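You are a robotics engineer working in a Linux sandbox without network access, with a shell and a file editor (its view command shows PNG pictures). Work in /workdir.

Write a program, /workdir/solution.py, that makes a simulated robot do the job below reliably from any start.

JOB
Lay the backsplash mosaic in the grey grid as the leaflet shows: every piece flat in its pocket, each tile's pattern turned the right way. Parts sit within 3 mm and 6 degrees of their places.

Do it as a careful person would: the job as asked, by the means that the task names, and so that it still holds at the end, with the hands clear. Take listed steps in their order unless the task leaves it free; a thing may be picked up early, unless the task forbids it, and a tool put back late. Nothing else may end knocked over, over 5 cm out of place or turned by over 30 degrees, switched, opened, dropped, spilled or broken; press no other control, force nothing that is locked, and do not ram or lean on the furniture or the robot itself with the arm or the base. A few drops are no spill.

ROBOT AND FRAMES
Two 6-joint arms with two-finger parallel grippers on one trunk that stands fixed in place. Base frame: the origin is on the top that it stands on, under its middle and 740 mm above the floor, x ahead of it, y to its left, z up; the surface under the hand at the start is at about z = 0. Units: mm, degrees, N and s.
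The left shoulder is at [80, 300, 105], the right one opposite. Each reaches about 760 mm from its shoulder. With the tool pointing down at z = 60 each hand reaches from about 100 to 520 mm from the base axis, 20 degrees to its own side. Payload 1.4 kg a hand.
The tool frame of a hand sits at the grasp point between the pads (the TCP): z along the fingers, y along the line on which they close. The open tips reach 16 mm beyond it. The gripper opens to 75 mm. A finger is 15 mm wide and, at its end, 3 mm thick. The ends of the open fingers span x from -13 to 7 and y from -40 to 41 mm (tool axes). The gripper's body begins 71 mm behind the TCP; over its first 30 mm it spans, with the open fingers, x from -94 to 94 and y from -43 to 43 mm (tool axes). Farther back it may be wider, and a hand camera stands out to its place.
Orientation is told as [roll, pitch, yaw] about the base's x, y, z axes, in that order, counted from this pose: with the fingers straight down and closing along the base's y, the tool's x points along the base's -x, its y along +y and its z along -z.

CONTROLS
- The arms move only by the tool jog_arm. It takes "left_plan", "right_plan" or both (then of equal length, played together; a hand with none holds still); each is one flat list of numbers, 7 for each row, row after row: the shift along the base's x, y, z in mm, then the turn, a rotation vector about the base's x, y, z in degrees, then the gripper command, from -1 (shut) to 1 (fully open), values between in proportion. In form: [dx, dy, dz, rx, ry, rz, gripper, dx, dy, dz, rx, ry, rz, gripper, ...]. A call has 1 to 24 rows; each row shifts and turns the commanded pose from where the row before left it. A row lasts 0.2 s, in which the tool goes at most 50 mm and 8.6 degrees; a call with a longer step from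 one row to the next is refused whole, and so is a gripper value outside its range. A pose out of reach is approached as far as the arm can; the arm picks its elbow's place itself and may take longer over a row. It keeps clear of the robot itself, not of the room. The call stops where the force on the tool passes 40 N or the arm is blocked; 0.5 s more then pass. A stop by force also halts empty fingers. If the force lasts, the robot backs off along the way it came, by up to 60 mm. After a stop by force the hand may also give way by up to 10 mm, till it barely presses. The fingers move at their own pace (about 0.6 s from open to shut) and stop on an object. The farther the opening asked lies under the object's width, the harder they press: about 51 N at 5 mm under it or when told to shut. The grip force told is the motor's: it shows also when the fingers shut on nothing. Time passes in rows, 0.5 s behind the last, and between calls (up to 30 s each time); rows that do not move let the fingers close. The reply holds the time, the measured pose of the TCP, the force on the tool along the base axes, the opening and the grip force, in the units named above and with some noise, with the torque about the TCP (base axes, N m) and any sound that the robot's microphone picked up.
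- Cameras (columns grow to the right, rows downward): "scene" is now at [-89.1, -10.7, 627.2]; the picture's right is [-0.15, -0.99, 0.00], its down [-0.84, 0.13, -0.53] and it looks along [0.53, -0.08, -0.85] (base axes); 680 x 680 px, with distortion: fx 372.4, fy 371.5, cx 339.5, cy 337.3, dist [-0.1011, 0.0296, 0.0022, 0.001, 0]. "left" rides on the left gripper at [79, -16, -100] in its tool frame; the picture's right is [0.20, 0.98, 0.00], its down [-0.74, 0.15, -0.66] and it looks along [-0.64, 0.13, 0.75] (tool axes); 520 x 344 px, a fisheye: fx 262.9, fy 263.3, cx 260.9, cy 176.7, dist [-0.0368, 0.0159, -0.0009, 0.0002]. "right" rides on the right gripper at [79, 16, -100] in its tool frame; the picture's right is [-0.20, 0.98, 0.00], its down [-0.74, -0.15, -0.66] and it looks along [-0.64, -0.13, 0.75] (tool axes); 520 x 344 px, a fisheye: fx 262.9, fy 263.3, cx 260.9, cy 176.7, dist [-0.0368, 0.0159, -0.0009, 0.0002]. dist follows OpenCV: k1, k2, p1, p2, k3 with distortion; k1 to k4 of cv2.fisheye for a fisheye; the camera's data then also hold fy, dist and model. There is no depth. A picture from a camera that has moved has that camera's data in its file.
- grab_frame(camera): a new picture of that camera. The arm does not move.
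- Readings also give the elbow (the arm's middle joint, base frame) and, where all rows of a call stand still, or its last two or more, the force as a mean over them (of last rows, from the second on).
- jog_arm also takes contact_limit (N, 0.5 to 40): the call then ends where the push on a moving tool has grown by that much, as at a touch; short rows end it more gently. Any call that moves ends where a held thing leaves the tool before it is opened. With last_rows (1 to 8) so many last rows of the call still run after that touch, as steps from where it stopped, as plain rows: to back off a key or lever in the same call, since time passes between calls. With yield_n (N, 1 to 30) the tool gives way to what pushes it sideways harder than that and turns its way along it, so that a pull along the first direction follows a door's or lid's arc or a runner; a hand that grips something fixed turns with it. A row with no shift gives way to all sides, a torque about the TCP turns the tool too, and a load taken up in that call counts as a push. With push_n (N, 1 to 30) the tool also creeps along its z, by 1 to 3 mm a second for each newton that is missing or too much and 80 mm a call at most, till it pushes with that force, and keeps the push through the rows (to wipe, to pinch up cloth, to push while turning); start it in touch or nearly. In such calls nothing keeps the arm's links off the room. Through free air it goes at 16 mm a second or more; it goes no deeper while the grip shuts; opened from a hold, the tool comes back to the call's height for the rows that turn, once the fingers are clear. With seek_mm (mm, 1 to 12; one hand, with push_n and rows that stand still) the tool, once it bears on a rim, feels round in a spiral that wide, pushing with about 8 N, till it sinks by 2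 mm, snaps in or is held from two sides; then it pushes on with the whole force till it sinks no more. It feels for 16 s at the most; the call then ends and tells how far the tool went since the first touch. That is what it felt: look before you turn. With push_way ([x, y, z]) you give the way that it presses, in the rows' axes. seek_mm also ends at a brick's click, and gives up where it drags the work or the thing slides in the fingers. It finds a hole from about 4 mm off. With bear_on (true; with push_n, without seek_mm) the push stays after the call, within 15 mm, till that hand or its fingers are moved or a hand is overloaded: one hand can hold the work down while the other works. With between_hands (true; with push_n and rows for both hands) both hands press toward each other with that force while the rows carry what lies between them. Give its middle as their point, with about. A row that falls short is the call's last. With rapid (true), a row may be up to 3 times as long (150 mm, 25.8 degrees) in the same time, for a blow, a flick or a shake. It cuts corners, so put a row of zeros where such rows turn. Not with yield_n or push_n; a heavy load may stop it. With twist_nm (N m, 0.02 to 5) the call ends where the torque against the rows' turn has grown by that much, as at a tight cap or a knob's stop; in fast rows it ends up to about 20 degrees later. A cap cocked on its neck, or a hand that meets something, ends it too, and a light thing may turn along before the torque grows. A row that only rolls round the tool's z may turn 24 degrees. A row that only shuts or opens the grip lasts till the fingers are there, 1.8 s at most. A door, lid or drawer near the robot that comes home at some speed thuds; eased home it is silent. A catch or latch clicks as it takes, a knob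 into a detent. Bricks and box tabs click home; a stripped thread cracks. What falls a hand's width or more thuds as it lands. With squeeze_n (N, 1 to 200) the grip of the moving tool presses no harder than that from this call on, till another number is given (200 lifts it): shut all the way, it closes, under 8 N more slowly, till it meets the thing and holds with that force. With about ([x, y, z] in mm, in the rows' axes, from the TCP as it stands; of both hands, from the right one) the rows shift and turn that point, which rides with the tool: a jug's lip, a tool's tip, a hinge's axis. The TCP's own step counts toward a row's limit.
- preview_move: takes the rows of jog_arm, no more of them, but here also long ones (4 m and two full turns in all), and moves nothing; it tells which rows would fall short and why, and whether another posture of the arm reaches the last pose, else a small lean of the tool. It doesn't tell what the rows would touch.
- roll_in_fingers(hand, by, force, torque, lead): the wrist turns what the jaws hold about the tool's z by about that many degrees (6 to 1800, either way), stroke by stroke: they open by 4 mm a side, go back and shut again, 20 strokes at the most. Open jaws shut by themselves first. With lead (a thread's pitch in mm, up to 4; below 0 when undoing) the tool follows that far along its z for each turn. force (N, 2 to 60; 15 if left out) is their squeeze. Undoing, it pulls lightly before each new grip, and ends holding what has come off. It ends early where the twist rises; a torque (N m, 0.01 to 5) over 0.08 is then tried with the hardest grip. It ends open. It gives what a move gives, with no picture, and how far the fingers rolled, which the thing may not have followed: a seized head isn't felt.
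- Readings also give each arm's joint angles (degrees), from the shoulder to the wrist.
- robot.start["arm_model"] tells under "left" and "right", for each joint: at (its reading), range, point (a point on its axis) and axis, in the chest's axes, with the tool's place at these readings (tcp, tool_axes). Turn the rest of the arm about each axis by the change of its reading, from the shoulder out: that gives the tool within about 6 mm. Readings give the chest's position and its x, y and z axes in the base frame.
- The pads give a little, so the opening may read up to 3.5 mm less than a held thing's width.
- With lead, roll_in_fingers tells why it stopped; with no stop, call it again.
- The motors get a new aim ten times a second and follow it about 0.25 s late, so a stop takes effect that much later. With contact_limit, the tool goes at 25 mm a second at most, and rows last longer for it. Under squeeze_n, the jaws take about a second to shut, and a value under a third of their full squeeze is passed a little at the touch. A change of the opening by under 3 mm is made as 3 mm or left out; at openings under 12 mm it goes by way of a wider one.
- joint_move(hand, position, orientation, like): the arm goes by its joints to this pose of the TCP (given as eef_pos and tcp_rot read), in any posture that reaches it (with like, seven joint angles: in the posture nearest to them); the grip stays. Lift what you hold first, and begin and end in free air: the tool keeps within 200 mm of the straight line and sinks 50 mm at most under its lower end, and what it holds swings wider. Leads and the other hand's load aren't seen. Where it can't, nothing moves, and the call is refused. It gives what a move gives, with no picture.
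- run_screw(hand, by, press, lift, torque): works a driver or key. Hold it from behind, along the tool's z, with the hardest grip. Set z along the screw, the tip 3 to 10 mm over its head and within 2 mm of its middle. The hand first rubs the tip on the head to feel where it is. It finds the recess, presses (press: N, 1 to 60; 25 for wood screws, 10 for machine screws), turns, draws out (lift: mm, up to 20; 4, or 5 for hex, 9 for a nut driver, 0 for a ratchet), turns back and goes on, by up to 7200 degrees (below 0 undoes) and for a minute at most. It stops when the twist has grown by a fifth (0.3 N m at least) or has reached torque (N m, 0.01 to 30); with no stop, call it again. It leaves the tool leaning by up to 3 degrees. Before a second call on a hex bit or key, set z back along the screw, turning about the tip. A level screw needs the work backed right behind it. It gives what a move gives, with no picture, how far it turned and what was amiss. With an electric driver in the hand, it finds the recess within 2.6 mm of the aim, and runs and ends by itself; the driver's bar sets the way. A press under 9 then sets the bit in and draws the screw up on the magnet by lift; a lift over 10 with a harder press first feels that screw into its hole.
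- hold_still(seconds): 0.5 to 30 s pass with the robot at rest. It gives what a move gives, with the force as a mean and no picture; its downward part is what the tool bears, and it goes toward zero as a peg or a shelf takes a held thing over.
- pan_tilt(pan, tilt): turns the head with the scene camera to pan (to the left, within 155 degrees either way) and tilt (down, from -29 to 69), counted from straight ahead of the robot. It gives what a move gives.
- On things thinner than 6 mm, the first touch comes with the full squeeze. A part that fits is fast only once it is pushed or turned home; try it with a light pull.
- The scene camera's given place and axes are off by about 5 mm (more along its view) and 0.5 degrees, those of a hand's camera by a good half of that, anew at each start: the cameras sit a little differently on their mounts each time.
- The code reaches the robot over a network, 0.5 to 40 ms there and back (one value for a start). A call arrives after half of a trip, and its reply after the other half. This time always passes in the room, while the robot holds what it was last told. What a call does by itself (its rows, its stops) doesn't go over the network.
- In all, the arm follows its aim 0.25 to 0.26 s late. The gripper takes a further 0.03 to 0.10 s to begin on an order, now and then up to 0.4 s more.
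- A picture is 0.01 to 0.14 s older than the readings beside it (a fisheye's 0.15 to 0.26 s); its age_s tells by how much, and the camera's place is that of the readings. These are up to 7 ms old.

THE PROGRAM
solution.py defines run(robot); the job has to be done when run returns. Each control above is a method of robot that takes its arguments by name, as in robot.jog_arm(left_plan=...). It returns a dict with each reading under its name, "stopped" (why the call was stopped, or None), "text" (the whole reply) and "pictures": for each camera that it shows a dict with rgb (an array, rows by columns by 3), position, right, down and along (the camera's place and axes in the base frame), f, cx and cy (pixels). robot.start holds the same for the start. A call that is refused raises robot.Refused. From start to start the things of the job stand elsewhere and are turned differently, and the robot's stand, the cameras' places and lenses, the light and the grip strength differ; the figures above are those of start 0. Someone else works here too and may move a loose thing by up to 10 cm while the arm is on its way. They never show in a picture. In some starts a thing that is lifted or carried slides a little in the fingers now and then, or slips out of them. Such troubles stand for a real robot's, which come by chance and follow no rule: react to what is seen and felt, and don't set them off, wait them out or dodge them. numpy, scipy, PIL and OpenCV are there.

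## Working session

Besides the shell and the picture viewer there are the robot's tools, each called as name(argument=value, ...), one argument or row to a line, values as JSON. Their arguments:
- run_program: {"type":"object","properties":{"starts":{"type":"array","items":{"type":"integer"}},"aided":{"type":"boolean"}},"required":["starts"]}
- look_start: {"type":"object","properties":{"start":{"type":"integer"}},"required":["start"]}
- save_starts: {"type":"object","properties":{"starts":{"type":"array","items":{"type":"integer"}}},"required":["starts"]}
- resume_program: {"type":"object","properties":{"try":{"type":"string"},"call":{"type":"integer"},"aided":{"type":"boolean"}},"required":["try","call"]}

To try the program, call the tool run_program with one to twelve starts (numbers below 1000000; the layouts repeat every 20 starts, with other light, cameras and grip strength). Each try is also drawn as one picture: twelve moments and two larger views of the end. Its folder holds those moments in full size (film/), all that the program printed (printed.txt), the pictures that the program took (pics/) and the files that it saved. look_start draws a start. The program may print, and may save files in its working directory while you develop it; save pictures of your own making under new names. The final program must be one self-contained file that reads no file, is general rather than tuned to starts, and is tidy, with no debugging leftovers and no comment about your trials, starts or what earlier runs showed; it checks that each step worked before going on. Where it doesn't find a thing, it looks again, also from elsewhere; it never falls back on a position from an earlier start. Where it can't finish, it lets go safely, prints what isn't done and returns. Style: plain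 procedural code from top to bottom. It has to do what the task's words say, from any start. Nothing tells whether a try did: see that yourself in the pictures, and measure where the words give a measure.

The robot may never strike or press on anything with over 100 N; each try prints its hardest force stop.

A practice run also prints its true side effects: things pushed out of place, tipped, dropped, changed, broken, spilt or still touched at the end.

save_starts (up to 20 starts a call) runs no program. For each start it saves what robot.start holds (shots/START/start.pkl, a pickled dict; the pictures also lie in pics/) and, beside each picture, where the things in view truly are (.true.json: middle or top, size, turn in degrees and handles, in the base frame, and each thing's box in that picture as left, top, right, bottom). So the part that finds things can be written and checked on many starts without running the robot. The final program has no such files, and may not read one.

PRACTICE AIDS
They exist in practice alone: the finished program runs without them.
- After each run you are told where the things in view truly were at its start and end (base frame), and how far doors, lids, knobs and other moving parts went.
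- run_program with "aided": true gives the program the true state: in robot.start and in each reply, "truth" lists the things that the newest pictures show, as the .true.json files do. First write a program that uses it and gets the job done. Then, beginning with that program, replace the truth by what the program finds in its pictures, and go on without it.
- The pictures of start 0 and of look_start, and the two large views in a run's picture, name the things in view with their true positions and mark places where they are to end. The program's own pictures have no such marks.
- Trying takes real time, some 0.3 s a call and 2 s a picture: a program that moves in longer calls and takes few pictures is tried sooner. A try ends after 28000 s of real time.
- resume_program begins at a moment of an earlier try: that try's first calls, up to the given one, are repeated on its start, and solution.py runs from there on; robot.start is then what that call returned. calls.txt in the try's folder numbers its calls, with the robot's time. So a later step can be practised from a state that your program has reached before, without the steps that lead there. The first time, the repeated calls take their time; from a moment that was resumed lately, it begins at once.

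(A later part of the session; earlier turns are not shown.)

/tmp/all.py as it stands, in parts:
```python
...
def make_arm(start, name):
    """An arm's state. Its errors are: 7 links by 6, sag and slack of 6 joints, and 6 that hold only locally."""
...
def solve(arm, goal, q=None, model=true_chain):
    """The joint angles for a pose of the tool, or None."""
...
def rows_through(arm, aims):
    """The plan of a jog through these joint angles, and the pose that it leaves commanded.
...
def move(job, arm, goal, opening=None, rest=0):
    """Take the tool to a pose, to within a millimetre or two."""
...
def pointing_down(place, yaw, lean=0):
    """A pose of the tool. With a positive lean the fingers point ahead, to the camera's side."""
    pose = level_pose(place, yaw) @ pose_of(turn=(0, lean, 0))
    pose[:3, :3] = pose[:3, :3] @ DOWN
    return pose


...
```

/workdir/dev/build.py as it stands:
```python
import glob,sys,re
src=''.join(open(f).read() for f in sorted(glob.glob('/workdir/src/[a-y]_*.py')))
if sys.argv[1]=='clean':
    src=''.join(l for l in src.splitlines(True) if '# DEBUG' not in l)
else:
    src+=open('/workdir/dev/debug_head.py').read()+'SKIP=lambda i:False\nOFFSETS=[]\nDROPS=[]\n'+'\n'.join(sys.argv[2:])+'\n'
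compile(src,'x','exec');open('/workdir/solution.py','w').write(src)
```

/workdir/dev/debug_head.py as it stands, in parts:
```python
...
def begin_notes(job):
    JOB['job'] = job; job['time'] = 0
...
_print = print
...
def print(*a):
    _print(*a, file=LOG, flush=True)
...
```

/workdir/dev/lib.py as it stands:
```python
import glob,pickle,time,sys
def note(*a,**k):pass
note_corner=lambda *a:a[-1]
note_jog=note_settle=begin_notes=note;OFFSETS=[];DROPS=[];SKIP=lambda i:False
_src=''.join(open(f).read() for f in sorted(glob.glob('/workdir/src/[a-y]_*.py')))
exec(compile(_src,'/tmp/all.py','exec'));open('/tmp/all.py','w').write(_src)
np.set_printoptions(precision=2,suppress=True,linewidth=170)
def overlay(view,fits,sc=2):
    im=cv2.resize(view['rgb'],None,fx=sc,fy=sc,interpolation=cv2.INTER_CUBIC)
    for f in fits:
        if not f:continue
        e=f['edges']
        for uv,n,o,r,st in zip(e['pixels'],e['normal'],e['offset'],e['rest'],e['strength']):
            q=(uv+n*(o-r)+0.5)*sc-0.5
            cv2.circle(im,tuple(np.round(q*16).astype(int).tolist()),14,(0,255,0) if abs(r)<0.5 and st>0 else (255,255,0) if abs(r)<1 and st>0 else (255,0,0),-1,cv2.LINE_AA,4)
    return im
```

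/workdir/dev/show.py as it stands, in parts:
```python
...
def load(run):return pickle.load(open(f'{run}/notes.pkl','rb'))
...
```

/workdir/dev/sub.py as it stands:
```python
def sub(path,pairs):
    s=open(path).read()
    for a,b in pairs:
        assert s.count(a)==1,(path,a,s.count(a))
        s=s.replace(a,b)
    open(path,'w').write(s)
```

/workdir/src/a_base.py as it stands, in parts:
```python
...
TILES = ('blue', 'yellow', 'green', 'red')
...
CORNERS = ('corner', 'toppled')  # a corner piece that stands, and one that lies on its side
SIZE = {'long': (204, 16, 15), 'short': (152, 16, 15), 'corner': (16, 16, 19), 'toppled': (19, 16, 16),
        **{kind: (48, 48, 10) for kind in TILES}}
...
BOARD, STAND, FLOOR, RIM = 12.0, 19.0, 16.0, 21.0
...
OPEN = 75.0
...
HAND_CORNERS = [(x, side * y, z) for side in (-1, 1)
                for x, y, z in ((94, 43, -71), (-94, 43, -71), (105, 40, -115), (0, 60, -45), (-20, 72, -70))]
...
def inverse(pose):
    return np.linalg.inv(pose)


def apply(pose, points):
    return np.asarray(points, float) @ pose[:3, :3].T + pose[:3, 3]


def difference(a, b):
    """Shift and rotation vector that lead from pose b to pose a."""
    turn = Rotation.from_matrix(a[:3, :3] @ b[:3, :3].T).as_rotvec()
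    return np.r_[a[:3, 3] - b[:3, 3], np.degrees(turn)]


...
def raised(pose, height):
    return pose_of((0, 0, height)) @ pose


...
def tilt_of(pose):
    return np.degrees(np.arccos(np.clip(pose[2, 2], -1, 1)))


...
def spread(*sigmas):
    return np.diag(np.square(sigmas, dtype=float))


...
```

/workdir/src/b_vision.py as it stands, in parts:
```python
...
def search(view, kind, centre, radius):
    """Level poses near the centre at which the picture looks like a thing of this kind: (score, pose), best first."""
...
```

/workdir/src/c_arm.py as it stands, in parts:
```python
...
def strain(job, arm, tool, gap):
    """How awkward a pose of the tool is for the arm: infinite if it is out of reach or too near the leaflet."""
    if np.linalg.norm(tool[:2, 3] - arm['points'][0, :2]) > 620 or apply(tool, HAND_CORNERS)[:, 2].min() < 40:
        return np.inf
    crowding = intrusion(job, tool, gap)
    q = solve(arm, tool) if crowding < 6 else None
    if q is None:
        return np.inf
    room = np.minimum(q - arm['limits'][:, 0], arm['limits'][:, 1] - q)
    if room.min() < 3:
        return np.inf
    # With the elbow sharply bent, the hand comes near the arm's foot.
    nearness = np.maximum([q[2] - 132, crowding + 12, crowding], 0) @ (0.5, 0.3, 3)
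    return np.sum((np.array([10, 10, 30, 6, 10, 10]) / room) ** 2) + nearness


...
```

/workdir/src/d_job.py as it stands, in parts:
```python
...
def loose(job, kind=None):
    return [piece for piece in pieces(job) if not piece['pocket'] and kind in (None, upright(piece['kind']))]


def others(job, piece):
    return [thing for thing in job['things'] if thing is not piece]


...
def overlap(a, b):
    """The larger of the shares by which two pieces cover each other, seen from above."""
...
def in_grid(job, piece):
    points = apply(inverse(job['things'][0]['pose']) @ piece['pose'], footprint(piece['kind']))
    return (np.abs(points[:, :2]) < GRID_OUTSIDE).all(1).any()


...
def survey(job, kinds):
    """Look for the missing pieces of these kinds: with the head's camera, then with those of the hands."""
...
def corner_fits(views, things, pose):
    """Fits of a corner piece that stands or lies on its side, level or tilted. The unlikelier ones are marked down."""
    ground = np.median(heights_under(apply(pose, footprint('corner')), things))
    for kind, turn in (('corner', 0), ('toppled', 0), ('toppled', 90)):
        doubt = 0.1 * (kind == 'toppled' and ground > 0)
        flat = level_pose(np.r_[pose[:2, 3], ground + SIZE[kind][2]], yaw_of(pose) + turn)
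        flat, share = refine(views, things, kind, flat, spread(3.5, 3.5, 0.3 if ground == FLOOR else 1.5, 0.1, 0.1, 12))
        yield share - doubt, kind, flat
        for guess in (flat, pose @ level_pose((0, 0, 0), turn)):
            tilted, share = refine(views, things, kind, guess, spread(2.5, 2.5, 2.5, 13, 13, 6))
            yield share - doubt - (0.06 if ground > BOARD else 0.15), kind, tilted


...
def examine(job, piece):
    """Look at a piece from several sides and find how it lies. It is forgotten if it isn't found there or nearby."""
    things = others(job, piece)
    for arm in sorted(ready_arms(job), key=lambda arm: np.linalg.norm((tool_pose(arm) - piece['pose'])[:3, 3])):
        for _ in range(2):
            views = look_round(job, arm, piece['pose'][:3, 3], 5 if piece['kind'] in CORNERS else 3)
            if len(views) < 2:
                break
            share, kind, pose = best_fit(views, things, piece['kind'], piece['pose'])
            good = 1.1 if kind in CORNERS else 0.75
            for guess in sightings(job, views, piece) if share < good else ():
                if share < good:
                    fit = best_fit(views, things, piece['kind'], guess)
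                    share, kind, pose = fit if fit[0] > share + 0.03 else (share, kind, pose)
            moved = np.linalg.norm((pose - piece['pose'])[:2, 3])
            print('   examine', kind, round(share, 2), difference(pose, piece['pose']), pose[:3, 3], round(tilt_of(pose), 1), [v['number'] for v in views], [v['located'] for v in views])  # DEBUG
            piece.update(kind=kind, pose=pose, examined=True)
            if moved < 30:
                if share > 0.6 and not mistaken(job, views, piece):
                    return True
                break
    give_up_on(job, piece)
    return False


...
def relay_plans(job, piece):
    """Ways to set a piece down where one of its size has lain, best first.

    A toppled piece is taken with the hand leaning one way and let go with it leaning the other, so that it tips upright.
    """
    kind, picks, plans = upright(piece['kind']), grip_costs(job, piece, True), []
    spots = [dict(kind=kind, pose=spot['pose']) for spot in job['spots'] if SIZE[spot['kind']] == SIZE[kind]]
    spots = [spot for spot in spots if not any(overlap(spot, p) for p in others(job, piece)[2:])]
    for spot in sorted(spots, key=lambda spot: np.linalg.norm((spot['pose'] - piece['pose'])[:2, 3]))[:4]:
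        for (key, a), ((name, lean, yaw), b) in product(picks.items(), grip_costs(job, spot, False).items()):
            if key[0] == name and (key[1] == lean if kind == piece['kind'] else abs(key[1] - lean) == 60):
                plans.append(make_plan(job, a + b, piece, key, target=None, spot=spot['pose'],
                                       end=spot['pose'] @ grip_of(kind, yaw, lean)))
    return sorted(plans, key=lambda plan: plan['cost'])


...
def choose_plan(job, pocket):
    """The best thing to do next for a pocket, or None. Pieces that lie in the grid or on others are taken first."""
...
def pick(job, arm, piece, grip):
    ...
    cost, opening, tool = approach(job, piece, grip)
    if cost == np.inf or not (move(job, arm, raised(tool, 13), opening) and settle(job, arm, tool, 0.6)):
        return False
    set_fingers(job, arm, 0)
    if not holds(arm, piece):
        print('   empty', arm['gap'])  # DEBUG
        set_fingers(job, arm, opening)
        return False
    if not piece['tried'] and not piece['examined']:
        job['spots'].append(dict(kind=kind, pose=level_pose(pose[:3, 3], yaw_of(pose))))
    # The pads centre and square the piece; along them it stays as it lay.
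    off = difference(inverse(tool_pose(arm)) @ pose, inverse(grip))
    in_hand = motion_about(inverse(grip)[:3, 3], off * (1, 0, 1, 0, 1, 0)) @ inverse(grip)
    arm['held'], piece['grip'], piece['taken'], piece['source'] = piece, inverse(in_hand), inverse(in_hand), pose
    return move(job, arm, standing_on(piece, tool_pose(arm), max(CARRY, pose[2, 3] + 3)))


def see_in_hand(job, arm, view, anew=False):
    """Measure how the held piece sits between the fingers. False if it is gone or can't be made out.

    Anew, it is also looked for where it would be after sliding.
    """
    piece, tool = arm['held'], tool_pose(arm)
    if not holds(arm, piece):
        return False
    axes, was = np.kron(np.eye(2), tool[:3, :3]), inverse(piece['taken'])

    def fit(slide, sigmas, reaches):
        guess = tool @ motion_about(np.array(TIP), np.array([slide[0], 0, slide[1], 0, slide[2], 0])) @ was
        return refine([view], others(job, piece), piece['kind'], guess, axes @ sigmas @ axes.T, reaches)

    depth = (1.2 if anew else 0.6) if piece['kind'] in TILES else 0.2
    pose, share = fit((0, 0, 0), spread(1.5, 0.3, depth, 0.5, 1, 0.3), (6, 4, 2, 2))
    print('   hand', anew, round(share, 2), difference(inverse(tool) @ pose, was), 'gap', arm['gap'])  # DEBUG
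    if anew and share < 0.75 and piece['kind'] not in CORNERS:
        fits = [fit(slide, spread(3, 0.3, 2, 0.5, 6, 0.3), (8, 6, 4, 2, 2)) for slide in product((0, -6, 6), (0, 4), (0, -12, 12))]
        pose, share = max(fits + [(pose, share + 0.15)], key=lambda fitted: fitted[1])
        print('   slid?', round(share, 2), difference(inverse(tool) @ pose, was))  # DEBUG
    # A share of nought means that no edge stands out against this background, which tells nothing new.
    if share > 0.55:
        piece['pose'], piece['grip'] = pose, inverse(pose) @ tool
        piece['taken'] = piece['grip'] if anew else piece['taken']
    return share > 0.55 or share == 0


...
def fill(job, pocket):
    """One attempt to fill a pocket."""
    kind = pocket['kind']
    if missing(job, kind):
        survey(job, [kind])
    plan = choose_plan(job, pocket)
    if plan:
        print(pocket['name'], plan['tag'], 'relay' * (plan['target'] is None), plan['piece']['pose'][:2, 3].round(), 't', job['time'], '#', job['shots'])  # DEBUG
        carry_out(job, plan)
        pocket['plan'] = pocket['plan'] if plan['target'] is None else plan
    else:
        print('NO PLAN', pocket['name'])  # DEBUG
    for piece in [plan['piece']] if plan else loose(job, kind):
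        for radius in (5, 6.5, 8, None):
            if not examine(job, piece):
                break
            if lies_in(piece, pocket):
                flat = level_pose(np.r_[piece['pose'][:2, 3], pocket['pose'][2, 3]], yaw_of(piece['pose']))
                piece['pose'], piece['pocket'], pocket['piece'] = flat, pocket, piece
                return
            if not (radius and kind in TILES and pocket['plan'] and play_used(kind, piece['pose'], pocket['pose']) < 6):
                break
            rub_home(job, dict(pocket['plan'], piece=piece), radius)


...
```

```bash
cd /workdir; grep -h "would meet" runs/01[1-4]*/log.txt | wc -l; grep -l "would meet" runs/01[1-4]*/log.txt; python3 - <<'E'
import pickle,numpy as np,glob
np.set_printoptions(precision=1,suppress=True,linewidth=170)
for f in sorted(glob.glob('/workdir/runs/01[1-4]*/jogs.pkl')):
    J=pickle.load(open(f,'rb'))
    Q=np.array([j['q'] for j in J if j['arm']=='right']);QL=np.array([j['q'] for j in J if j['arm']=='left'])
    print(f[14:25],'R max elbow',Q[:,2].max().round(1),Q[Q[:,2].argmax()],'L',QL[:,2].max().round(1))
E
```

```text
127
runs/011_start21/log.txt
runs/011_start22/log.txt
runs/011_start23/log.txt
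runs/012_start21/log.txt
runs/012_start40/log.txt
runs/012_start43/log.txt
runs/014_start26/log.txt
runs/014_start29/log.txt
runs/014_start31/log.txt
runs/014_start32/log.txt
011_start21 R max elbow 156.5 [  8.4 -55.8 156.5  58.1  84.   97.8] L 139.2
011_start22 R max elbow 154.4 [  61.5  -38.6  154.4   52.1  118.5 -102.5] L 115.2
011_start23 R max elbow 147.8 [ 21.3 -26.7 147.8  53.9  76.4 108.8] L 132.0
011_start30 R max elbow 142.7 [ 10.8 -17.5 142.7  51.9  71.3 106.1] L 124.1
012_start21 R max elbow 149.2 [-24.9 -28.5 149.2  47.   64.3 113. ] L 129.8
012_start25 R max elbow 148.9 [ 53.4 -27.5 148.9  53.8 119.6 -99.8] L 146.4
012_start40 R max elbow 141.4 [-43.2 -15.3 141.4  64.4  82.1  41.7] L 154.0
012_start43 R max elbow 146.5 [-67.1 -23.  146.5  43.2  64.3 113.5] L 149.7
013_start0/ R max elbow 93.8 [ 3.6  9.1 93.8 77.3 90.   3.8] L 96.1
014_start26 R max elbow 143.7 [ 64.5 -31.8 143.7  65.4 106.7 -92. ] L 130.5
014_start29 R max elbow 141.6 [ 82.2 -27.5 141.6  67.3 105.9 -82.2] L 135.3
014_start31 R max elbow 142.3 [  8.1 -29.7 142.3  68.5 102.   98.2] L 133.6
014_start32 R max elbow 145.2 [-15.1 -20.3 145.2  55.6  60.9  93.2] L 125.9
```

```bash
cd /workdir; grep -h "would meet" runs/01[24]*/log.txt | grep -c preview; for r in runs/01[24]*; do echo $r; grep "would meet" $r/log.txt | grep -v "row 1 (" | sed 's/  */ /g; s/ hand out of reach, approached as far as the arm can: //; s/the arm would meet the robot.s body; //' | cut -c1-170 | head -6; done
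```

```text
43
runs/012_start21
 preview ('right', 0, 90, 4.7) right hand would fall short: row 13 (row 13: short by 31.0 mm and 0.0 degrees; no clear posture reaches the last pose from here; it does wi
 preview ('right', 0, 90, 4.4) right hand would fall short: row 13 (row 13: short by 31.0 mm and 0.0 degrees; no clear posture reaches the last pose from here; it does wi
 preview ('right', 0, 0, 4.4) right hand would fall short: row 8, 9, 10, 11, 12, 13 (row 8: short by 9.0 mm and 19.0 degrees; another posture of the arm reaches the last 
 preview ('right', 7, 90, 5.3) right hand would fall short: row 13 (row 13: short by 16.0 mm and 0.0 degrees; no clear posture reaches the last pose from here; it does wi
 preview ('right', -14, 90, 8.8) right hand would fall short: row 13 (row 13: short by 37.0 mm and 0.0 degrees; no clear posture reaches the last pose from here; it does 
runs/012_start25
runs/012_start40
 preview ('right', 0, 270, 8.1) right hand would fall short: row 13 (row 13: short by 38.0 mm and 0.0 degrees; no clear posture reaches the last pose from here; it does w
 preview ('right', -7, 270, 9.3) right hand would fall short: row 13 (row 13: short by 35.0 mm and 0.0 degrees; no clear posture reaches the last pose from here; it does 
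 preview ('right', 7, 270, 9.7) right hand would fall short: row 13 (row 13: short by 33.0 mm and 0.0 degrees; no clear posture reaches the last pose from here; it does w
 preview ('right', 0, 0, 8.6) right hand would fall short: row 13 (row 13: short by 46.0 mm and 0.0 degrees; no clear posture reaches the last pose from here; it does wit
 preview ('right', 7, 0, 9.6) right hand would fall short: row 13 (row 13: short by 46.0 mm and 3.0 degrees; no clear posture reaches the last pose from here; it does wit
 preview ('right', -7, 0, 10.1) right hand would fall short: row 13 (row 13: short by 38.0 mm and 0.0 degrees; no clear posture reaches the last pose from here; it does w
runs/012_start43
 preview ('right', 0, 0, 6.7) right hand would fall short: row 12, 13 (row 12: short by 1.0 mm and 4.0 degrees; no clear posture reaches the last pose from here; it does 
 preview ('right', 0, 0, 6.6) right hand would fall short: row 13 (row 13: short by 47.0 mm and 1.0 degrees; no clear posture reaches the last pose from here; it does wit
 preview ('right', 0, 180, 7.5) right hand would fall short: row 13 (row 13: short by 31.0 mm and 0.0 degrees; no clear posture reaches the last pose from here; it does w
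 preview ('right', 7, 0, 7.5) right hand would fall short: row 13 (row 13: short by 46.0 mm and 1.0 degrees; no clear posture reaches the last pose from here; it does wit
 preview ('right', -7, 0, 7.7) right hand would fall short: row 13 (row 13: short by 47.0 mm and 2.0 degrees; no clear posture reaches the last pose from here; it does wi
 preview ('right', 7, 180, 8.1) right hand would fall short: row 13 (row 13: short by 29.0 mm and 0.0 degrees; no clear posture reaches the last pose from here; it does w
runs/014_start26
 preview ('right', 7, 90, 8.7) right hand would fall short: row 13 (row 13: short by 34.0 mm and 0.0 degrees; no clear posture reaches the last pose from here; it does wi
 preview ('right', 14, 90, 9.1) right hand would fall short: row 13 (row 13: short by 14.0 mm and 0.0 degrees; no clear posture reaches the last pose from here; it does w
 preview ('right', 0, 90, 10.7) right hand would fall short: row 12, 13 (row 12: short by 8.0 mm and 10.0 degrees; no clear posture reaches the last pose from here; it do
 STOP None ["rightrow 11 (row 11: short by 1.0 mm and 3.0 degrees)"] [ -0.06 -7.02 3.01 1.45 0.95 -14.35] [ 202.87 -225.68 65.04] 74.6 [0.0, 2.6, 0.5]
 STOP None ["rightrow 11 (row 11: short by 1.0 mm and 3.0 degrees)"] [ -0.12 -7.06 3.14 1.14 1.06 -15.06] [ 202.18 -226.54 65.42] 74.9 [-0.6, 3.6, 0.3]
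 STOP None ["rightrow 8 (row 8: short by 1.0 mm and 4.0 degrees)"] [ 1.23 -5.89 2.01 5.38 -0.57 -25.24] [ 169.53 -224.9 65.46] 74.6 [-0.6, 3.8, 1.7]
runs/014_start29
 preview ('right', 7, 180, 9.0) right hand would fall short: row 13 (row 13: short by 24.0 mm and 0.0 degrees; no clear posture reaches the last pose from here; it does w
 preview ('right', 0, 180, 10.6) right hand would fall short: row 13 (row 13: short by 40.0 mm and 0.0 degrees; no clear posture reaches the last pose from here; it does 
runs/014_start31
 preview ('right', 7, 90, 8.2) right hand would fall short: row 13 (row 13: short by 13.0 mm and 0.0 degrees; no clear posture reaches the last pose from here; it does wi
 STOP None ["rightrow 21 (row 21: short by 0.0 mm and 4.0 degrees)"] [ 1.45 0.94 -0.53 -0.05 -2.23 -13.52] [ 185.41 -272.66 64.69] 74.9 [-0.6, -0.7, -1.3]
 STOP None ["rightrow 4 (row 4: short by 1.0 mm and 5.0 degrees)"] [-8.34 1.1 -0.93 -0.73 0. 26.35] [ 185.94 -274.75 65.76] 74.9 [0.2, -0.4, 0.4]
 STOP None ["rightrow 10 (row 10: short by 0.0 mm and 4.0 degrees)"] [-10.33 1.12 -0.92 -0.59 -0.13 31.68] [ 185.85 -274.32 65.68] 74.9 [-1.5, -0.5, -0.8]
 STOP None ["rightrow 3 (row 3: short by 0.0 mm and 3.0 degrees)"] [-13.76 0.06 -0.02 -0.09 0.08 41.12] [ 186.82 -272.31 66.34] 74.9 [-0.7, 0.2, -0.9]
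runs/014_start32
 STOP None ["rightrow 10 (row 10: short by 1.0 mm and 3.0 degrees)"] [ 0.96 -5.82 3.07 0.46 1. -10.67] [ 214.5 -229.14 66.65] 75.0 [1.4, 0.9, 0.5]
```

```bash
cd /workdir; grep -v settle runs/014_start31/log.txt | sed -n '/t 1655.2/,/ROUND/p' | cut -c1-200;  grep -A22 't 1869.3' runs/014_start31/log.txt | cut -c1-200
```

```text
corner piece at (-88, -114) ('right', 7, 180, 15.3) [ 189. -274.] t 1655.2 # 252 offset [0.68 3.17 0.  ]
     #253 grid (0.93, 1077) [-0.38 -0.6   0.12  0.06  0.01 -0.  ]
   close 1.0 [ 1.17 -0.01  0.01  0.    0.   -0.01] [ 189.72 -273.74   35.01] 0.0
     #254 grid (0.94, 1311) [-0.28  0.04 -0.1  -0.01  0.07  0.17]
   hand True 0.49 [ 0.27 -0.11 -0.01  0.04  0.06 -0.  ] gap 15.2
     #255 grid (0.95, 1313) [0.3  0.41 0.13 0.06 0.01 0.08]
   hand True 0.64 [ 2.03  0.11  0.03 -0.03 -0.17 -0.  ] gap 15.2
     #256 grid (0.95, 1275) [-0.03 -0.45 -0.13  0.03  0.01 -0.08]
   hand False 0.57 [ 0.11  0.02  0.    0.01 -0.03 -0.01] gap 15.2
     #257 grid (0.95, 1196) [-0.38 -0.21  0.17  0.02  0.   -0.03]
   hand False 0.41 [ 0.32  0.01  0.    0.    0.   -0.  ] gap 15.2
     #258 grid (0.95, 1313) [-0.69 -0.57  0.19  0.1   0.09  0.08]
   hand True 0.65 [ 0.07  0.1   0.01 -0.02 -0.1  -0.01] gap 15.2
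     #259 grid (0.94, 1275) [ 0.37 -0.37  0.02  0.03 -0.03  0.03]
   hand False 0.6 [ 0.07  0.01  0.    0.01 -0.03 -0.01] gap 15.2
     #260 grid (0.95, 1192) [-0.33 -0.63 -0.05  0.01 -0.01 -0.1 ]
   hand False 0.32 [-1.85 -0.   -0.03  0.01 -0.08 -0.  ] gap 15.2
   PUT BACK
     #261 grid (0.9, 962) [ 0.54 -0.28 -0.02 -0.02 -0.12  0.04]
     #262 grid (0.96, 681) [ 0.45 -0.22  0.18 -0.02 -0.04  0.02]
   STOP None ["right hand out of reach, approached as far as the arm can: row 4 (row 4: the arm would meet the robot's body; short by 1.0 mm and 5.0 degrees)"] [-8.34  1.1  -0.93 -0.73  0.   26.35] [ 
   STOP None ["right hand out of reach, approached as far as the arm can: row 1 (row 1: the arm would meet the robot's body; short by 2.0 mm and 3.0 degrees)"] [-19.42  -2.67   1.38   1.06   0.01  63.
   STOP None ["right hand out of reach, approached as far as the arm can: row 1 (row 1: the arm would meet the robot's body; short by 3.0 mm and 3.0 degrees)"] [-23.11  -5.89   3.18   2.51  -0.21  79.
  ROUND placed [261, 262] None [ 189.72 -273.74]
corner piece at (-88, -114) ('right', 7, 180, 14.6) [ 190. -274.] t 1869.3 # 289 offset [ 0.6  -2.55  0.  ]
     #290 grid (0.94, 1066) [-0.13 -0.65  0.16  0.06 -0.05  0.02]
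   close 0.56 [ 0.06  0.    0.   -0.    0.    0.01] [ 189.78 -273.74   35.01] 0.0
      settle [ 0.02  0.57 -0.14  0.13 -0.11 -0.09] [ 0.14 -0.    0.01 -0.07  0.21  0.06]
     #291 grid (0.95, 1315) [-0.55 -1.08 -0.02 -0.07  0.1   0.22]
   hand True 0.32 [ 0.67 -0.    0.01  0.01  0.04 -0.01] gap 15.5
     #292 grid (0.95, 1307) [ 0.04 -0.3   0.02  0.   -0.   -0.07]
   hand True 0.32 [ 0.67 -0.    0.01  0.02  0.04 -0.01] gap 15.5
     #293 grid (0.94, 1297) [-0.17  0.65  0.29  0.05 -0.01  0.12]
   hand True 0.54 [ 2.58 -0.02  0.03  0.03 -0.06 -0.01] gap 15.5
   PUT BACK
     #294 grid (0.9, 858) [ 0.25 -0.68 -0.06 -0.03 -0.1   0.14]
     #295 grid (0.94, 744) [ 0.79 -1.09  0.12 -0.04 -0.16  0.05]
   STOP None ["right hand out of reach, approached as far as the arm can: row 10 (row 10: the arm would meet the robot's body; short by 0.0 mm and 4.0 degrees)"] [-10.33   1.12  -0.92  -0.59  -0.13  3
   STOP None ["right hand out of reach, approached as far as the arm can: row 1 (row 1: the arm would meet the robot's body; short by 1.0 mm and 3.0 degrees)"] [-22.69  -4.86   2.59   2.21  -0.21  78.
   STOP None ["right hand out of reach, approached as far as the arm can: row 1 (row 1: the arm would meet the robot's body; short by 2.0 mm and 3.0 degrees)"] [-22.97  -5.26   2.86   2.46  -0.37  78.
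  ROUND placed [294, 295] None [ 189.78 -273.74]
corner piece at (88, 114) ('right', 0, 0, 11.5) [366. -47.] t 1906.6 # 295 offset [-2.83  2.21  0.  ]
     #296 grid (0.79, 454) [-0.7  -0.   -0.3  -0.04  0.01  0.1 ]
   close 0.35 [-0.94  0.15  0.    0.    0.    0.06] [365.08 -46.72  35.  ] 0.0
     #297 grid (0.81, 620) [-1.57  0.58 -0.28 -0.    0.02  0.24]
     #298 grid (0.8, 254) [ 0.18 -0.14 -0.48 -0.04  0.01  0.16]
     #299 grid (0.83, 961) [ 0.53  0.42  0.58  0.01  0.04 -0.11]
```

```bash
cd /workdir; cat > dev/data3.py <<'E'
def run(robot):
    import re
    job = dict(robot=robot, arms=[make_arm(robot.start, name) for name in ('left', 'right')], things=[], doubts=[], spots=[])
    begin_notes(job)
    arm = job['arms'][1]; out = []
    foot = arm['points'][0]
    move(job, arm, pointing_down((foot[0] + 260, foot[1], 110), 0, 0), OPEN, 2)
    for bearing, z in ((0, 66), (40, 66), (20, 35), (20, 100)):
        for lean in (-30, -15, 0, 15, 30):
            for yaw in range(-120, 121, 20):
                radii = np.arange(250, 59, -10.)
                poses = [pointing_down(np.r_[foot[:2] + r * np.array([np.cos(np.radians(bearing)), np.sin(np.radians(bearing))]), z], bearing + yaw, lean) for r in radii]
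                qs = [solve(arm, poses[0], None, chain)]
                if qs[0] is None: continue
                for p in poses[1:]:
                    q = solve(arm, p, qs[-1], chain)
                    if q is None: break
                    qs.append(q)
                keys = list(np.linspace(arm['aim'], qs[0], 5)[1:-1]) + qs
                try:
                    text = robot.preview_move(**rows_through(arm, keys)[0])['text']
                except robot.Refused as e:
                    text = 'refused ' + str(e)
                out.append(dict(bearing=bearing, z=z, lean=lean, yaw=yaw, qs=qs, poses=poses, text=text))
    pickle.dump((out, foot), open('reach.pkl', 'wb'))
    _print(len(out), out[5]['text'])
E
python3 dev/build.py debug "$(cat dev/data3.py)"
```

```text
(no output)
```

run_program(
  starts=[0],
)

```text
start 0: the program ran to its end; ended at 11 s after 261 calls; force stops 0; side effects: none; picture: runs/015_start0/film.png
truly, at the start (base frame, mm): blue tile middle [180.0, 125.0, 24.0], turned -93.0 degrees; yellow tile middle [180.0, -335.0, 24.0], turned -178.0 degrees; yellow tile middle [265.0, 205.0, 24.0], turned -89.0 degrees; blue tile middle [180.0, -255.0, 24.0], turned -92.0 degrees; green tile middle [350.0, -255.0, 24.0], turned -87.0 degrees; red tile middle [265.0, -335.0, 24.0], turned 93.0 degrees; red tile middle [350.0, 205.0, 24.0], turned -2.0 degrees; green tile middle [265.0, -255.0, 24.0], turned 89.0 degrees; blue tile middle [180.0, 205.0, 24.0], turned -177.0 degrees; yellow tile middle [265.0, 125.0, 24.0], turned -1.0 degrees; yellow tile middle [350.0, -335.0, 24.0], turned 179.0 degrees; blue tile middle [350.0, 125.0, 24.0], turned 88.0 degrees; long border strip middle [285.0, 330.0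, 27.0], turned 0.0 degrees; short border strip middle [285.0, 280.0, 27.0], turned 0.0 degrees; long border strip middle [285.0, -460.0, 27.0], turned 0.0 degrees; short border strip middle [285.0, -410.0, 27.0], turned 0.0 degrees
truly, at the end (base frame, mm): blue tile middle [180.0, 125.0, 24.0], turned -93.0 degrees; yellow tile middle [180.0, -335.0, 24.0], turned -178.0 degrees; yellow tile middle [265.0, 205.0, 24.0], turned -89.0 degrees; blue tile middle [180.0, -255.0, 24.0], turned -92.0 degrees; green tile middle [350.0, -255.0, 24.0], turned -87.0 degrees; red tile middle [265.0, -335.0, 24.0], turned 93.0 degrees; red tile middle [350.0, 205.0, 24.0], turned -2.0 degrees; green tile middle [265.0, -255.0, 24.0], turned 89.0 degrees; blue tile middle [180.0, 205.0, 24.0], turned -177.0 degrees; yellow tile middle [265.0, 125.0, 24.0], turned -1.0 degrees; yellow tile middle [350.0, -335.0, 24.0], turned 179.0 degrees; blue tile middle [350.0, 125.0, 24.0], turned 88.0 degrees; long border strip middle [285.0, 330.0, 27.0], turned 0.0 degrees; short border strip middle [285.0, 280.0, 27.0], turned 0.0 degrees; long border strip middle [285.0, -460.0, 27.0], turned 0.0 degrees; short border strip middle [285.0, -410.0, 27.0], turned 0.0 degrees
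260 right hand would fall short: row 15, 16, 17, 18, 19, 20, 21, 22, 23 (row 15: the arm would meet the robot's body; short by 13.0 mm and 0.0 degrees; no clear posture reaches the last pose from here)
```

```bash
cd /workdir; cp runs/015_start0/reach.pkl keep/; cat > dev/z1.py <<'E'
import sys;sys.path.insert(0,'dev')
from lib import *
import re
out,foot=pickle.load(open('keep/reach.pkl','rb'))
print(foot)
T={}
for o in out:
    m=re.search(r'row (\d+)',o['text'])
    n=len(o['qs'])
    if m:
        k=int(m.group(1))-4; why='b' if 'meet' in o['text'] else 'j'
    else: k=n;why='-'
    o['k']=k;o['why']=why
    T.setdefault((o['bearing'],o['z'],o['lean']),[]).append('%4d%s'%(250-10*k,why))
print(' '*16,' '.join('%4d '%y for y in range(-120,121,20)))
for k,v in T.items():print('%-16s'%str(k),' '.join(v))
E
OMP_NUM_THREADS=1 python3 dev/z1.py
```

```text
[  59.9 -300.1   64.1]
                 -120  -100   -80   -60   -40   -20     0    20    40    60    80   100   120 
(0, 66, -30)      250j  140j  120b  130b  110b  140b  200b  200b  130b  130b  130b  140j  250j
(0, 66, -15)      240j  120b  120b  120b  100b   90b  170b  170b  110b  120b  120b  120b  250j
(0, 66, 0)        140b  120b  120b  110b   90b   70b  130b  130b  110b  110b  120b  120b  140b
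(0, 66, 15)       150b  120b  110b  100b   80b   60b  100b  100b   90b  100b  110b  120b  150b
(0, 66, 30)       140b  120b  110b   90b   70b   60b   80b   90b   90b   90b  110b  120b  140b
(40, 66, -30)     250j  140j  120b  130b  110b  140b  200b  200b  130b  130b  130b  140j  250j
(40, 66, -15)     250j  120b  120b  120b  100b   80b  170b  170b  110b  120b  120b  120b  250j
(40, 66, 0)       140b  120b  120b  110b   90b   70b  130b  130b  110b  110b  120b  120b  140b
(40, 66, 15)      150b  120b  110b  100b   80b   80b  100b  100b  110b  110b  110b  120b  150b
(40, 66, 30)      140b  120b  110b   90b   70b   80b  250j  110b  110b  110b  110b  120b  140b
(20, 35, -30)     250j  140j  130b  130b  120b  150b  200b  200b  120b  130b  130b  140j  250j
(20, 35, -15)     240j  130b  130b  130b  110b  140b  180b  180b  140b  130b  130b  130b  250j
(20, 35, 0)       140b  130b  120b  110b   90b  100b  150b  150b  130b  110b  120b  130b  150b
(20, 35, 15)      140b  130b  120b  100b   70b   90b  120b  120b  120b  100b  120b  130b  140b
(20, 35, 30)      130b  120b  100b   80b   60b   70b   90b   90b  100b   90b  110b  140b  170b
(20, 100, -30)    250j  140j  110b  110b   90b   70b  180b  170b   90b  110b  110b  140j  250j
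(20, 100, -15)    240j  110b  110b  100b   90b   70b  140b  130b   90b  110b  110b  110b  250j
(20, 100, 0)      120b  110b  110b  100b   90b   70b  100b  100b   90b  100b  100b  110b  120b
(20, 100, 15)     130b  110b  100b  100b   90b   70b   80b   80b   90b  100b  100b  110b  130b
(20, 100, 30)     140b  110b  100b  100b  250j  260j  260j  260j  250j  100b  100b  110b  140b
```

```bash
cd /workdir; cat >> dev/z1.py <<'E'
from scipy.optimize import minimize
def clear(p,tool):
    pts=apply(tool,[(79,16,-100),(0,p[3],-p[4]),(0,-p[3],-p[4])])
    d=pts-np.c_[np.tile(foot[:2],(3,1)),np.minimum(pts[:,2],p[0])]
    return (np.linalg.norm(d,axis=1)-(p[1],p[2],p[2])).min()
B=[o for o in out if o['why']=='b' and o['k']<len(o['poses'])]
def res(p):return np.array([(clear(p,o['poses'][o['k']])+clear(p,o['poses'][o['k']-1]))/2 for o in B])
r=minimize(lambda p:np.mean(np.abs(res(p))),[100,80,70,40,60],method='Nelder-Mead');print(r.x,r.fun,np.percentile(res(r.x),[0,5,25,50,75,95,100]))
for p in ([100,85,75,45,70],[90,90,75,45,65],[100,80,80,40,70]):print(p,np.percentile(res(p),[0,5,25,50,75,95,100]))
E
OMP_NUM_THREADS=1 python3 dev/z1.py | tail -4
```

```text
[103.76  85.32  83.43  42.37  45.03] 8.230992908808133 [-21.94 -13.22  -2.94   0.     7.77  27.17  43.63]
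[100, 85, 75, 45, 70] [-19.28  -9.6    5.    13.15  21.16  38.77  45.68]
[90, 90, 75, 45, 65] [-21.62 -10.08   5.9   14.3   23.25  41.04  47.91]
[100, 80, 80, 40, 70] [-14.28  -6.62   7.65  12.97  20.27  37.81  50.68]
```

```bash
cd /workdir; cat dev/sub.py; cat > /tmp/e1.py <<'E'
import sys;sys.path.insert(0,'/workdir/dev')
from sub import sub
sub('src/c_arm.py',[
("apply(tool, HAND_CORNERS)[:, 2].min() < 40:","apply(tool, HAND_CORNERS)[:, 2].min() < 35:"),
("""    # With the elbow sharply bent, the hand comes near the arm's foot.
    nearness = np.maximum([q[2] - 132, crowding + 12, crowding], 0) @ (0.5, 0.3, 3)
""","""    # The camera and the gripper's flanks have to keep away from the arm's own foot.
    parts = apply(tool, ((79, -16 * arm['side'], -100), (0, 42, -45), (0, -42, -45))) - np.r_[arm['points'][0, :2], 105]
    from_foot = np.linalg.norm(np.maximum(parts, (-np.inf, -np.inf, 0)), axis=1).min()
    nearness = np.maximum([q[2] - 132, 95 - from_foot, crowding + 12, crowding], 0) @ (0.3, 0.6, 0.3, 3)
"""),
])
sub('src/d_job.py',[
("doubt = 0.1 * (kind == 'toppled' and ground > 0)","doubt = (0.15 if ground > BOARD else 0.08 if ground else 0) * (kind == 'toppled')"),
("""    if not piece['tried'] and not piece['examined']:
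""","""    if not piece['tried'] and not in_grid(job, piece) and tilt_of(pose) < 3:
"""),
("""    depth = (1.2 if anew else 0.6) if piece['kind'] in TILES else 0.2
    pose, share = fit((0, 0, 0), spread(1.5, 0.3, depth, 0.5, 1, 0.3), (6, 4, 2, 2))
    print('   hand', anew, round(share, 2), difference(inverse(tool) @ pose, was), 'gap', arm['gap'])  # DEBUG
    if anew and share < 0.75 and piece['kind'] not in CORNERS:
""","""    if piece['kind'] in CORNERS:
        # Little shows of a black piece between black fingers, so only a clearly better fit counts.
        pose, share = fit((0, 0, 0), spread(1.5, 0.3, 0.2, 0.5, 1, 0.3), ()) if anew else (None, 0)
        if anew: print('   hand', round(share, 2), round(fit((0, 0, 0), spread(0.2, 0.3, 0.2, 0.5, 1, 0.3), ())[1], 2), difference(inverse(tool) @ pose, was), 'gap', arm['gap'])  # DEBUG
        if share > 0.55 and share > fit((0, 0, 0), spread(0.2, 0.3, 0.2, 0.5, 1, 0.3), ())[1] + 0.1:
            piece['pose'], piece['grip'] = pose, inverse(pose) @ tool
        return True
    depth = (1.2 if anew else 0.6) if piece['kind'] in TILES else 0.2
    pose, share = fit((0, 0, 0), spread(1.5, 0.3, depth, 0.5, 1, 0.3), (6, 4, 2, 2))
    print('   hand', anew, round(share, 2), difference(inverse(tool) @ pose, was), 'gap', arm['gap'])  # DEBUG
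    if anew and share < 0.75:
"""),
("""        survey(job, [kind])
    plan = choose_plan(job, pocket)
""","""        survey(job, [kind])
    # From afar, a corner piece that stands can't be told from one that lies on its side.
    for piece in loose(job, kind):
        if kind in CORNERS and not piece['examined']:
            examine(job, piece)
    plan = choose_plan(job, pocket)
"""),
("""    spots = [spot for spot in spots if not any(overlap(spot, p) for p in others(job, piece)[2:])]
""","""    if kind != piece['kind'] and not in_grid(job, piece):
        spots.append(dict(kind=kind, pose=raised(piece['pose'], SIZE[kind][2] - SIZE['toppled'][2])))
    spots = [spot for spot in spots if not any(overlap(spot, p) for p in others(job, piece)[2:])]
"""),
("""            piece.update(kind=kind, pose=pose, examined=True)
""","""            tell_truth(job, arm, pose)  # DEBUG
            piece.update(kind=kind, pose=pose, examined=True)
"""),
])
E
python3 /tmp/e1.py; cat >> dev/debug_head.py <<'E'
def tell_truth(job, arm, pose):
    if not job.get('truth'):
        return
    def near(truth):
        return [t for t in truth if np.linalg.norm(np.array(t.get('middle', t.get('top', (0, 0, 0))))[:2] - pose[:2, 3]) < 22]
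    if not near(job['truth']) and not job.get('averted') == arm['name']:
        job['robot'].pan_tilt(pan=150, tilt=-20); job['robot'].hold_still(seconds=0.5)
        for camera in ('scene', 'left' if arm['name'] == 'right' else 'right'):
            job['truth'] = job['robot'].grab_frame(camera=camera).get('truth'); job['shots'] += 1
        job['averted'] = arm['name']
    for t in near(job['truth']):
        print('   TRUTH', {k: v for k, v in t.items() if k not in ('box', 'size')})
E
python3 - <<'E'
import json
d=json.load(open('/workdir/shots/0/pics/000_scene.true.json'));print(d[0] if isinstance(d,list) else d)
E
grep -h -i "corner tile" -r runs/*/log.txt | head -3 | cut -c1-400
```

```text
def sub(path,pairs):
    s=open(path).read()
    for a,b in pairs:
        assert s.count(a)==1,(path,a,s.count(a))
        s=s.replace(a,b)
    open(path,'w').write(s)
{'time_s': 0.0, 'things': [{'name': 'blue tile', 'centre': [180.0, 125.0, 24.0], 'size': [48.0, 48.0, 10.0], 'yaw': -93.0, 'tilt': 0, 'foot_top_z': [19.0, 29.0], 'box': [224, 386, 253, 415]}, {'name': 'yellow tile', 'centre': [180.0, -335.0, 24.0], 'size': [48.0, 48.0, 10.0], 'yaw': -178.0, 'tilt': 0, 'foot_top_z': [19.0, 29.0], 'box': [469, 351, 493, 379]}, {'name': 'yellow tile', 'centre': [265.0, 205.0, 24.0], 'size': [48.0, 48.0, 10.0], 'yaw': -89.0, 'tilt': 0, 'foot_top_z': [19.0, 29.0], 'box': [182, 350, 209, 378]}, {'name': 'blue tile', 'centre': [180.0, -255.0, 24.0], 'size': [48.0, 48.0, 10.0], 'yaw': -92.0, 'tilt': 0, 'foot_top_z': [19.0, 29.0], 'box': [429, 357, 462, 385]}, {'name': 'green tile', 'centre': [350.0, -255.0, 24.0], 'size': [48.0, 48.0, 10.0], 'yaw': -87.0, 'tilt': 0, 'foot_top_z': [19.0, 29.0], 'box': [407, 287, 436, 311]}, {'name': 'red tile', 'centre': [265.0, -335.0, 24.0], 'size': [48.0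, 48.0, 10.0], 'yaw': 93.0, 'tilt': 0, 'foot_top_z': [19.0, 29.0], 'box': [455, 315, 487, 340]}, {'name': 'red tile', 'centre': [350.0, 205.0, 24.0], 'size': [48.0, 48.0, 10.0], 'yaw': -2.0, 'tilt': 0, 'foot_top_z': [19.0, 29.0], 'box': [185, 315, 212, 339]}, {'name': 'green tile', 'centre': [265.0, -255.0, 24.0], 'size': [48.0, 48.0, 10.0], 'yaw': 89.0, 'tilt': 0, 'foot_top_z': [19.0, 29.0], 'box': [418, 320, 449, 345]}, {'name': 'blue tile', 'centre': [180.0, 205.0, 24.0], 'size': [48.0, 48.0, 10.0], 'yaw': -177.0, 'tilt': 0, 'foot_top_z': [19.0, 29.0], 'box': [180, 390, 209, 422]}, {'name': 'yellow tile', 'centre': [265.0, 125.0, 24.0], 'size': [48.0, 48.0, 10.0], 'yaw': -1.0, 'tilt': 0, 'foot_top_z': [19.0, 29.0], 'box': [225, 345, 251, 373]}, {'name': 'yellow tile', 'centre': [350.0, -335.0, 24.0], 'size': [48.0, 48.0, 10.0], 'yaw': 179.0, 'tilt': 0, 'foot_top_z': [19.0, 29.0], 'box': [443, 283, 472, 306]}, {'name': 'blue tile', 'centre': [350.0, 125.0, 24.0], 'size': [48.0, 48.0, 10.0], 'yaw': 88.0, 'tilt': 0, 'foot_top_z': [19.0, 29.0], 'box': [225, 310, 251, 334]}, {'name': 'long border strip', 'centre': [285.0, 330.0, 27.0], 'size': [204.0, 16.0, 15.0], 'yaw': 0.0, 'tilt': 0, 'foot_top_z': [19.0, 34.0], 'box': [118, 318, 144, 415]}, {'name': 'short border strip', 'centre': [285.0, 280.0, 27.0], 'size': [152.0, 16.0, 15.0], 'yaw': 0.0, 'tilt': 0, 'foot_top_z': [19.0, 34.0], 'box': [148, 325, 166, 398]}, {'name': 'long border strip', 'centre': [285.0, -460.0, 27.0], 'size': [204.0, 16.0, 15.0], 'yaw': 0.0, 'tilt': 0, 'foot_top_z': [19.0, 34.0], 'box': [501, 273, 550, 355]}, {'name': 'short border strip', 'centre': [285.0, -410.0, 27.0], 'size': [152.0, 16.0, 15.0], 'yaw': 0.0, 'tilt': 0, 'foot_top_z': [19.0, 34.0], 'box': [484, 284, 504, 323]}]}
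```

```bash
cd /workdir; python3 - <<'E'
import sys;sys.path.insert(0,'/workdir/dev')
from sub import sub
sub('dev/debug_head.py',[("""        return [t for t in truth if np.linalg.norm(np.array(t.get('middle', t.get('top', (0, 0, 0))))[:2] - pose[:2, 3]) < 22]""",
"""        truth = truth['things'] if isinstance(truth, dict) else truth
        return [t for t in truth if np.linalg.norm(np.array(t.get('centre', (0, 0, 0)))[:2] - pose[:2, 3]) < 22]""")])
E
python3 dev/build.py debug "SKIP=lambda i:i<16" "ATTEMPTS=5"
```

```text
(no output)
```

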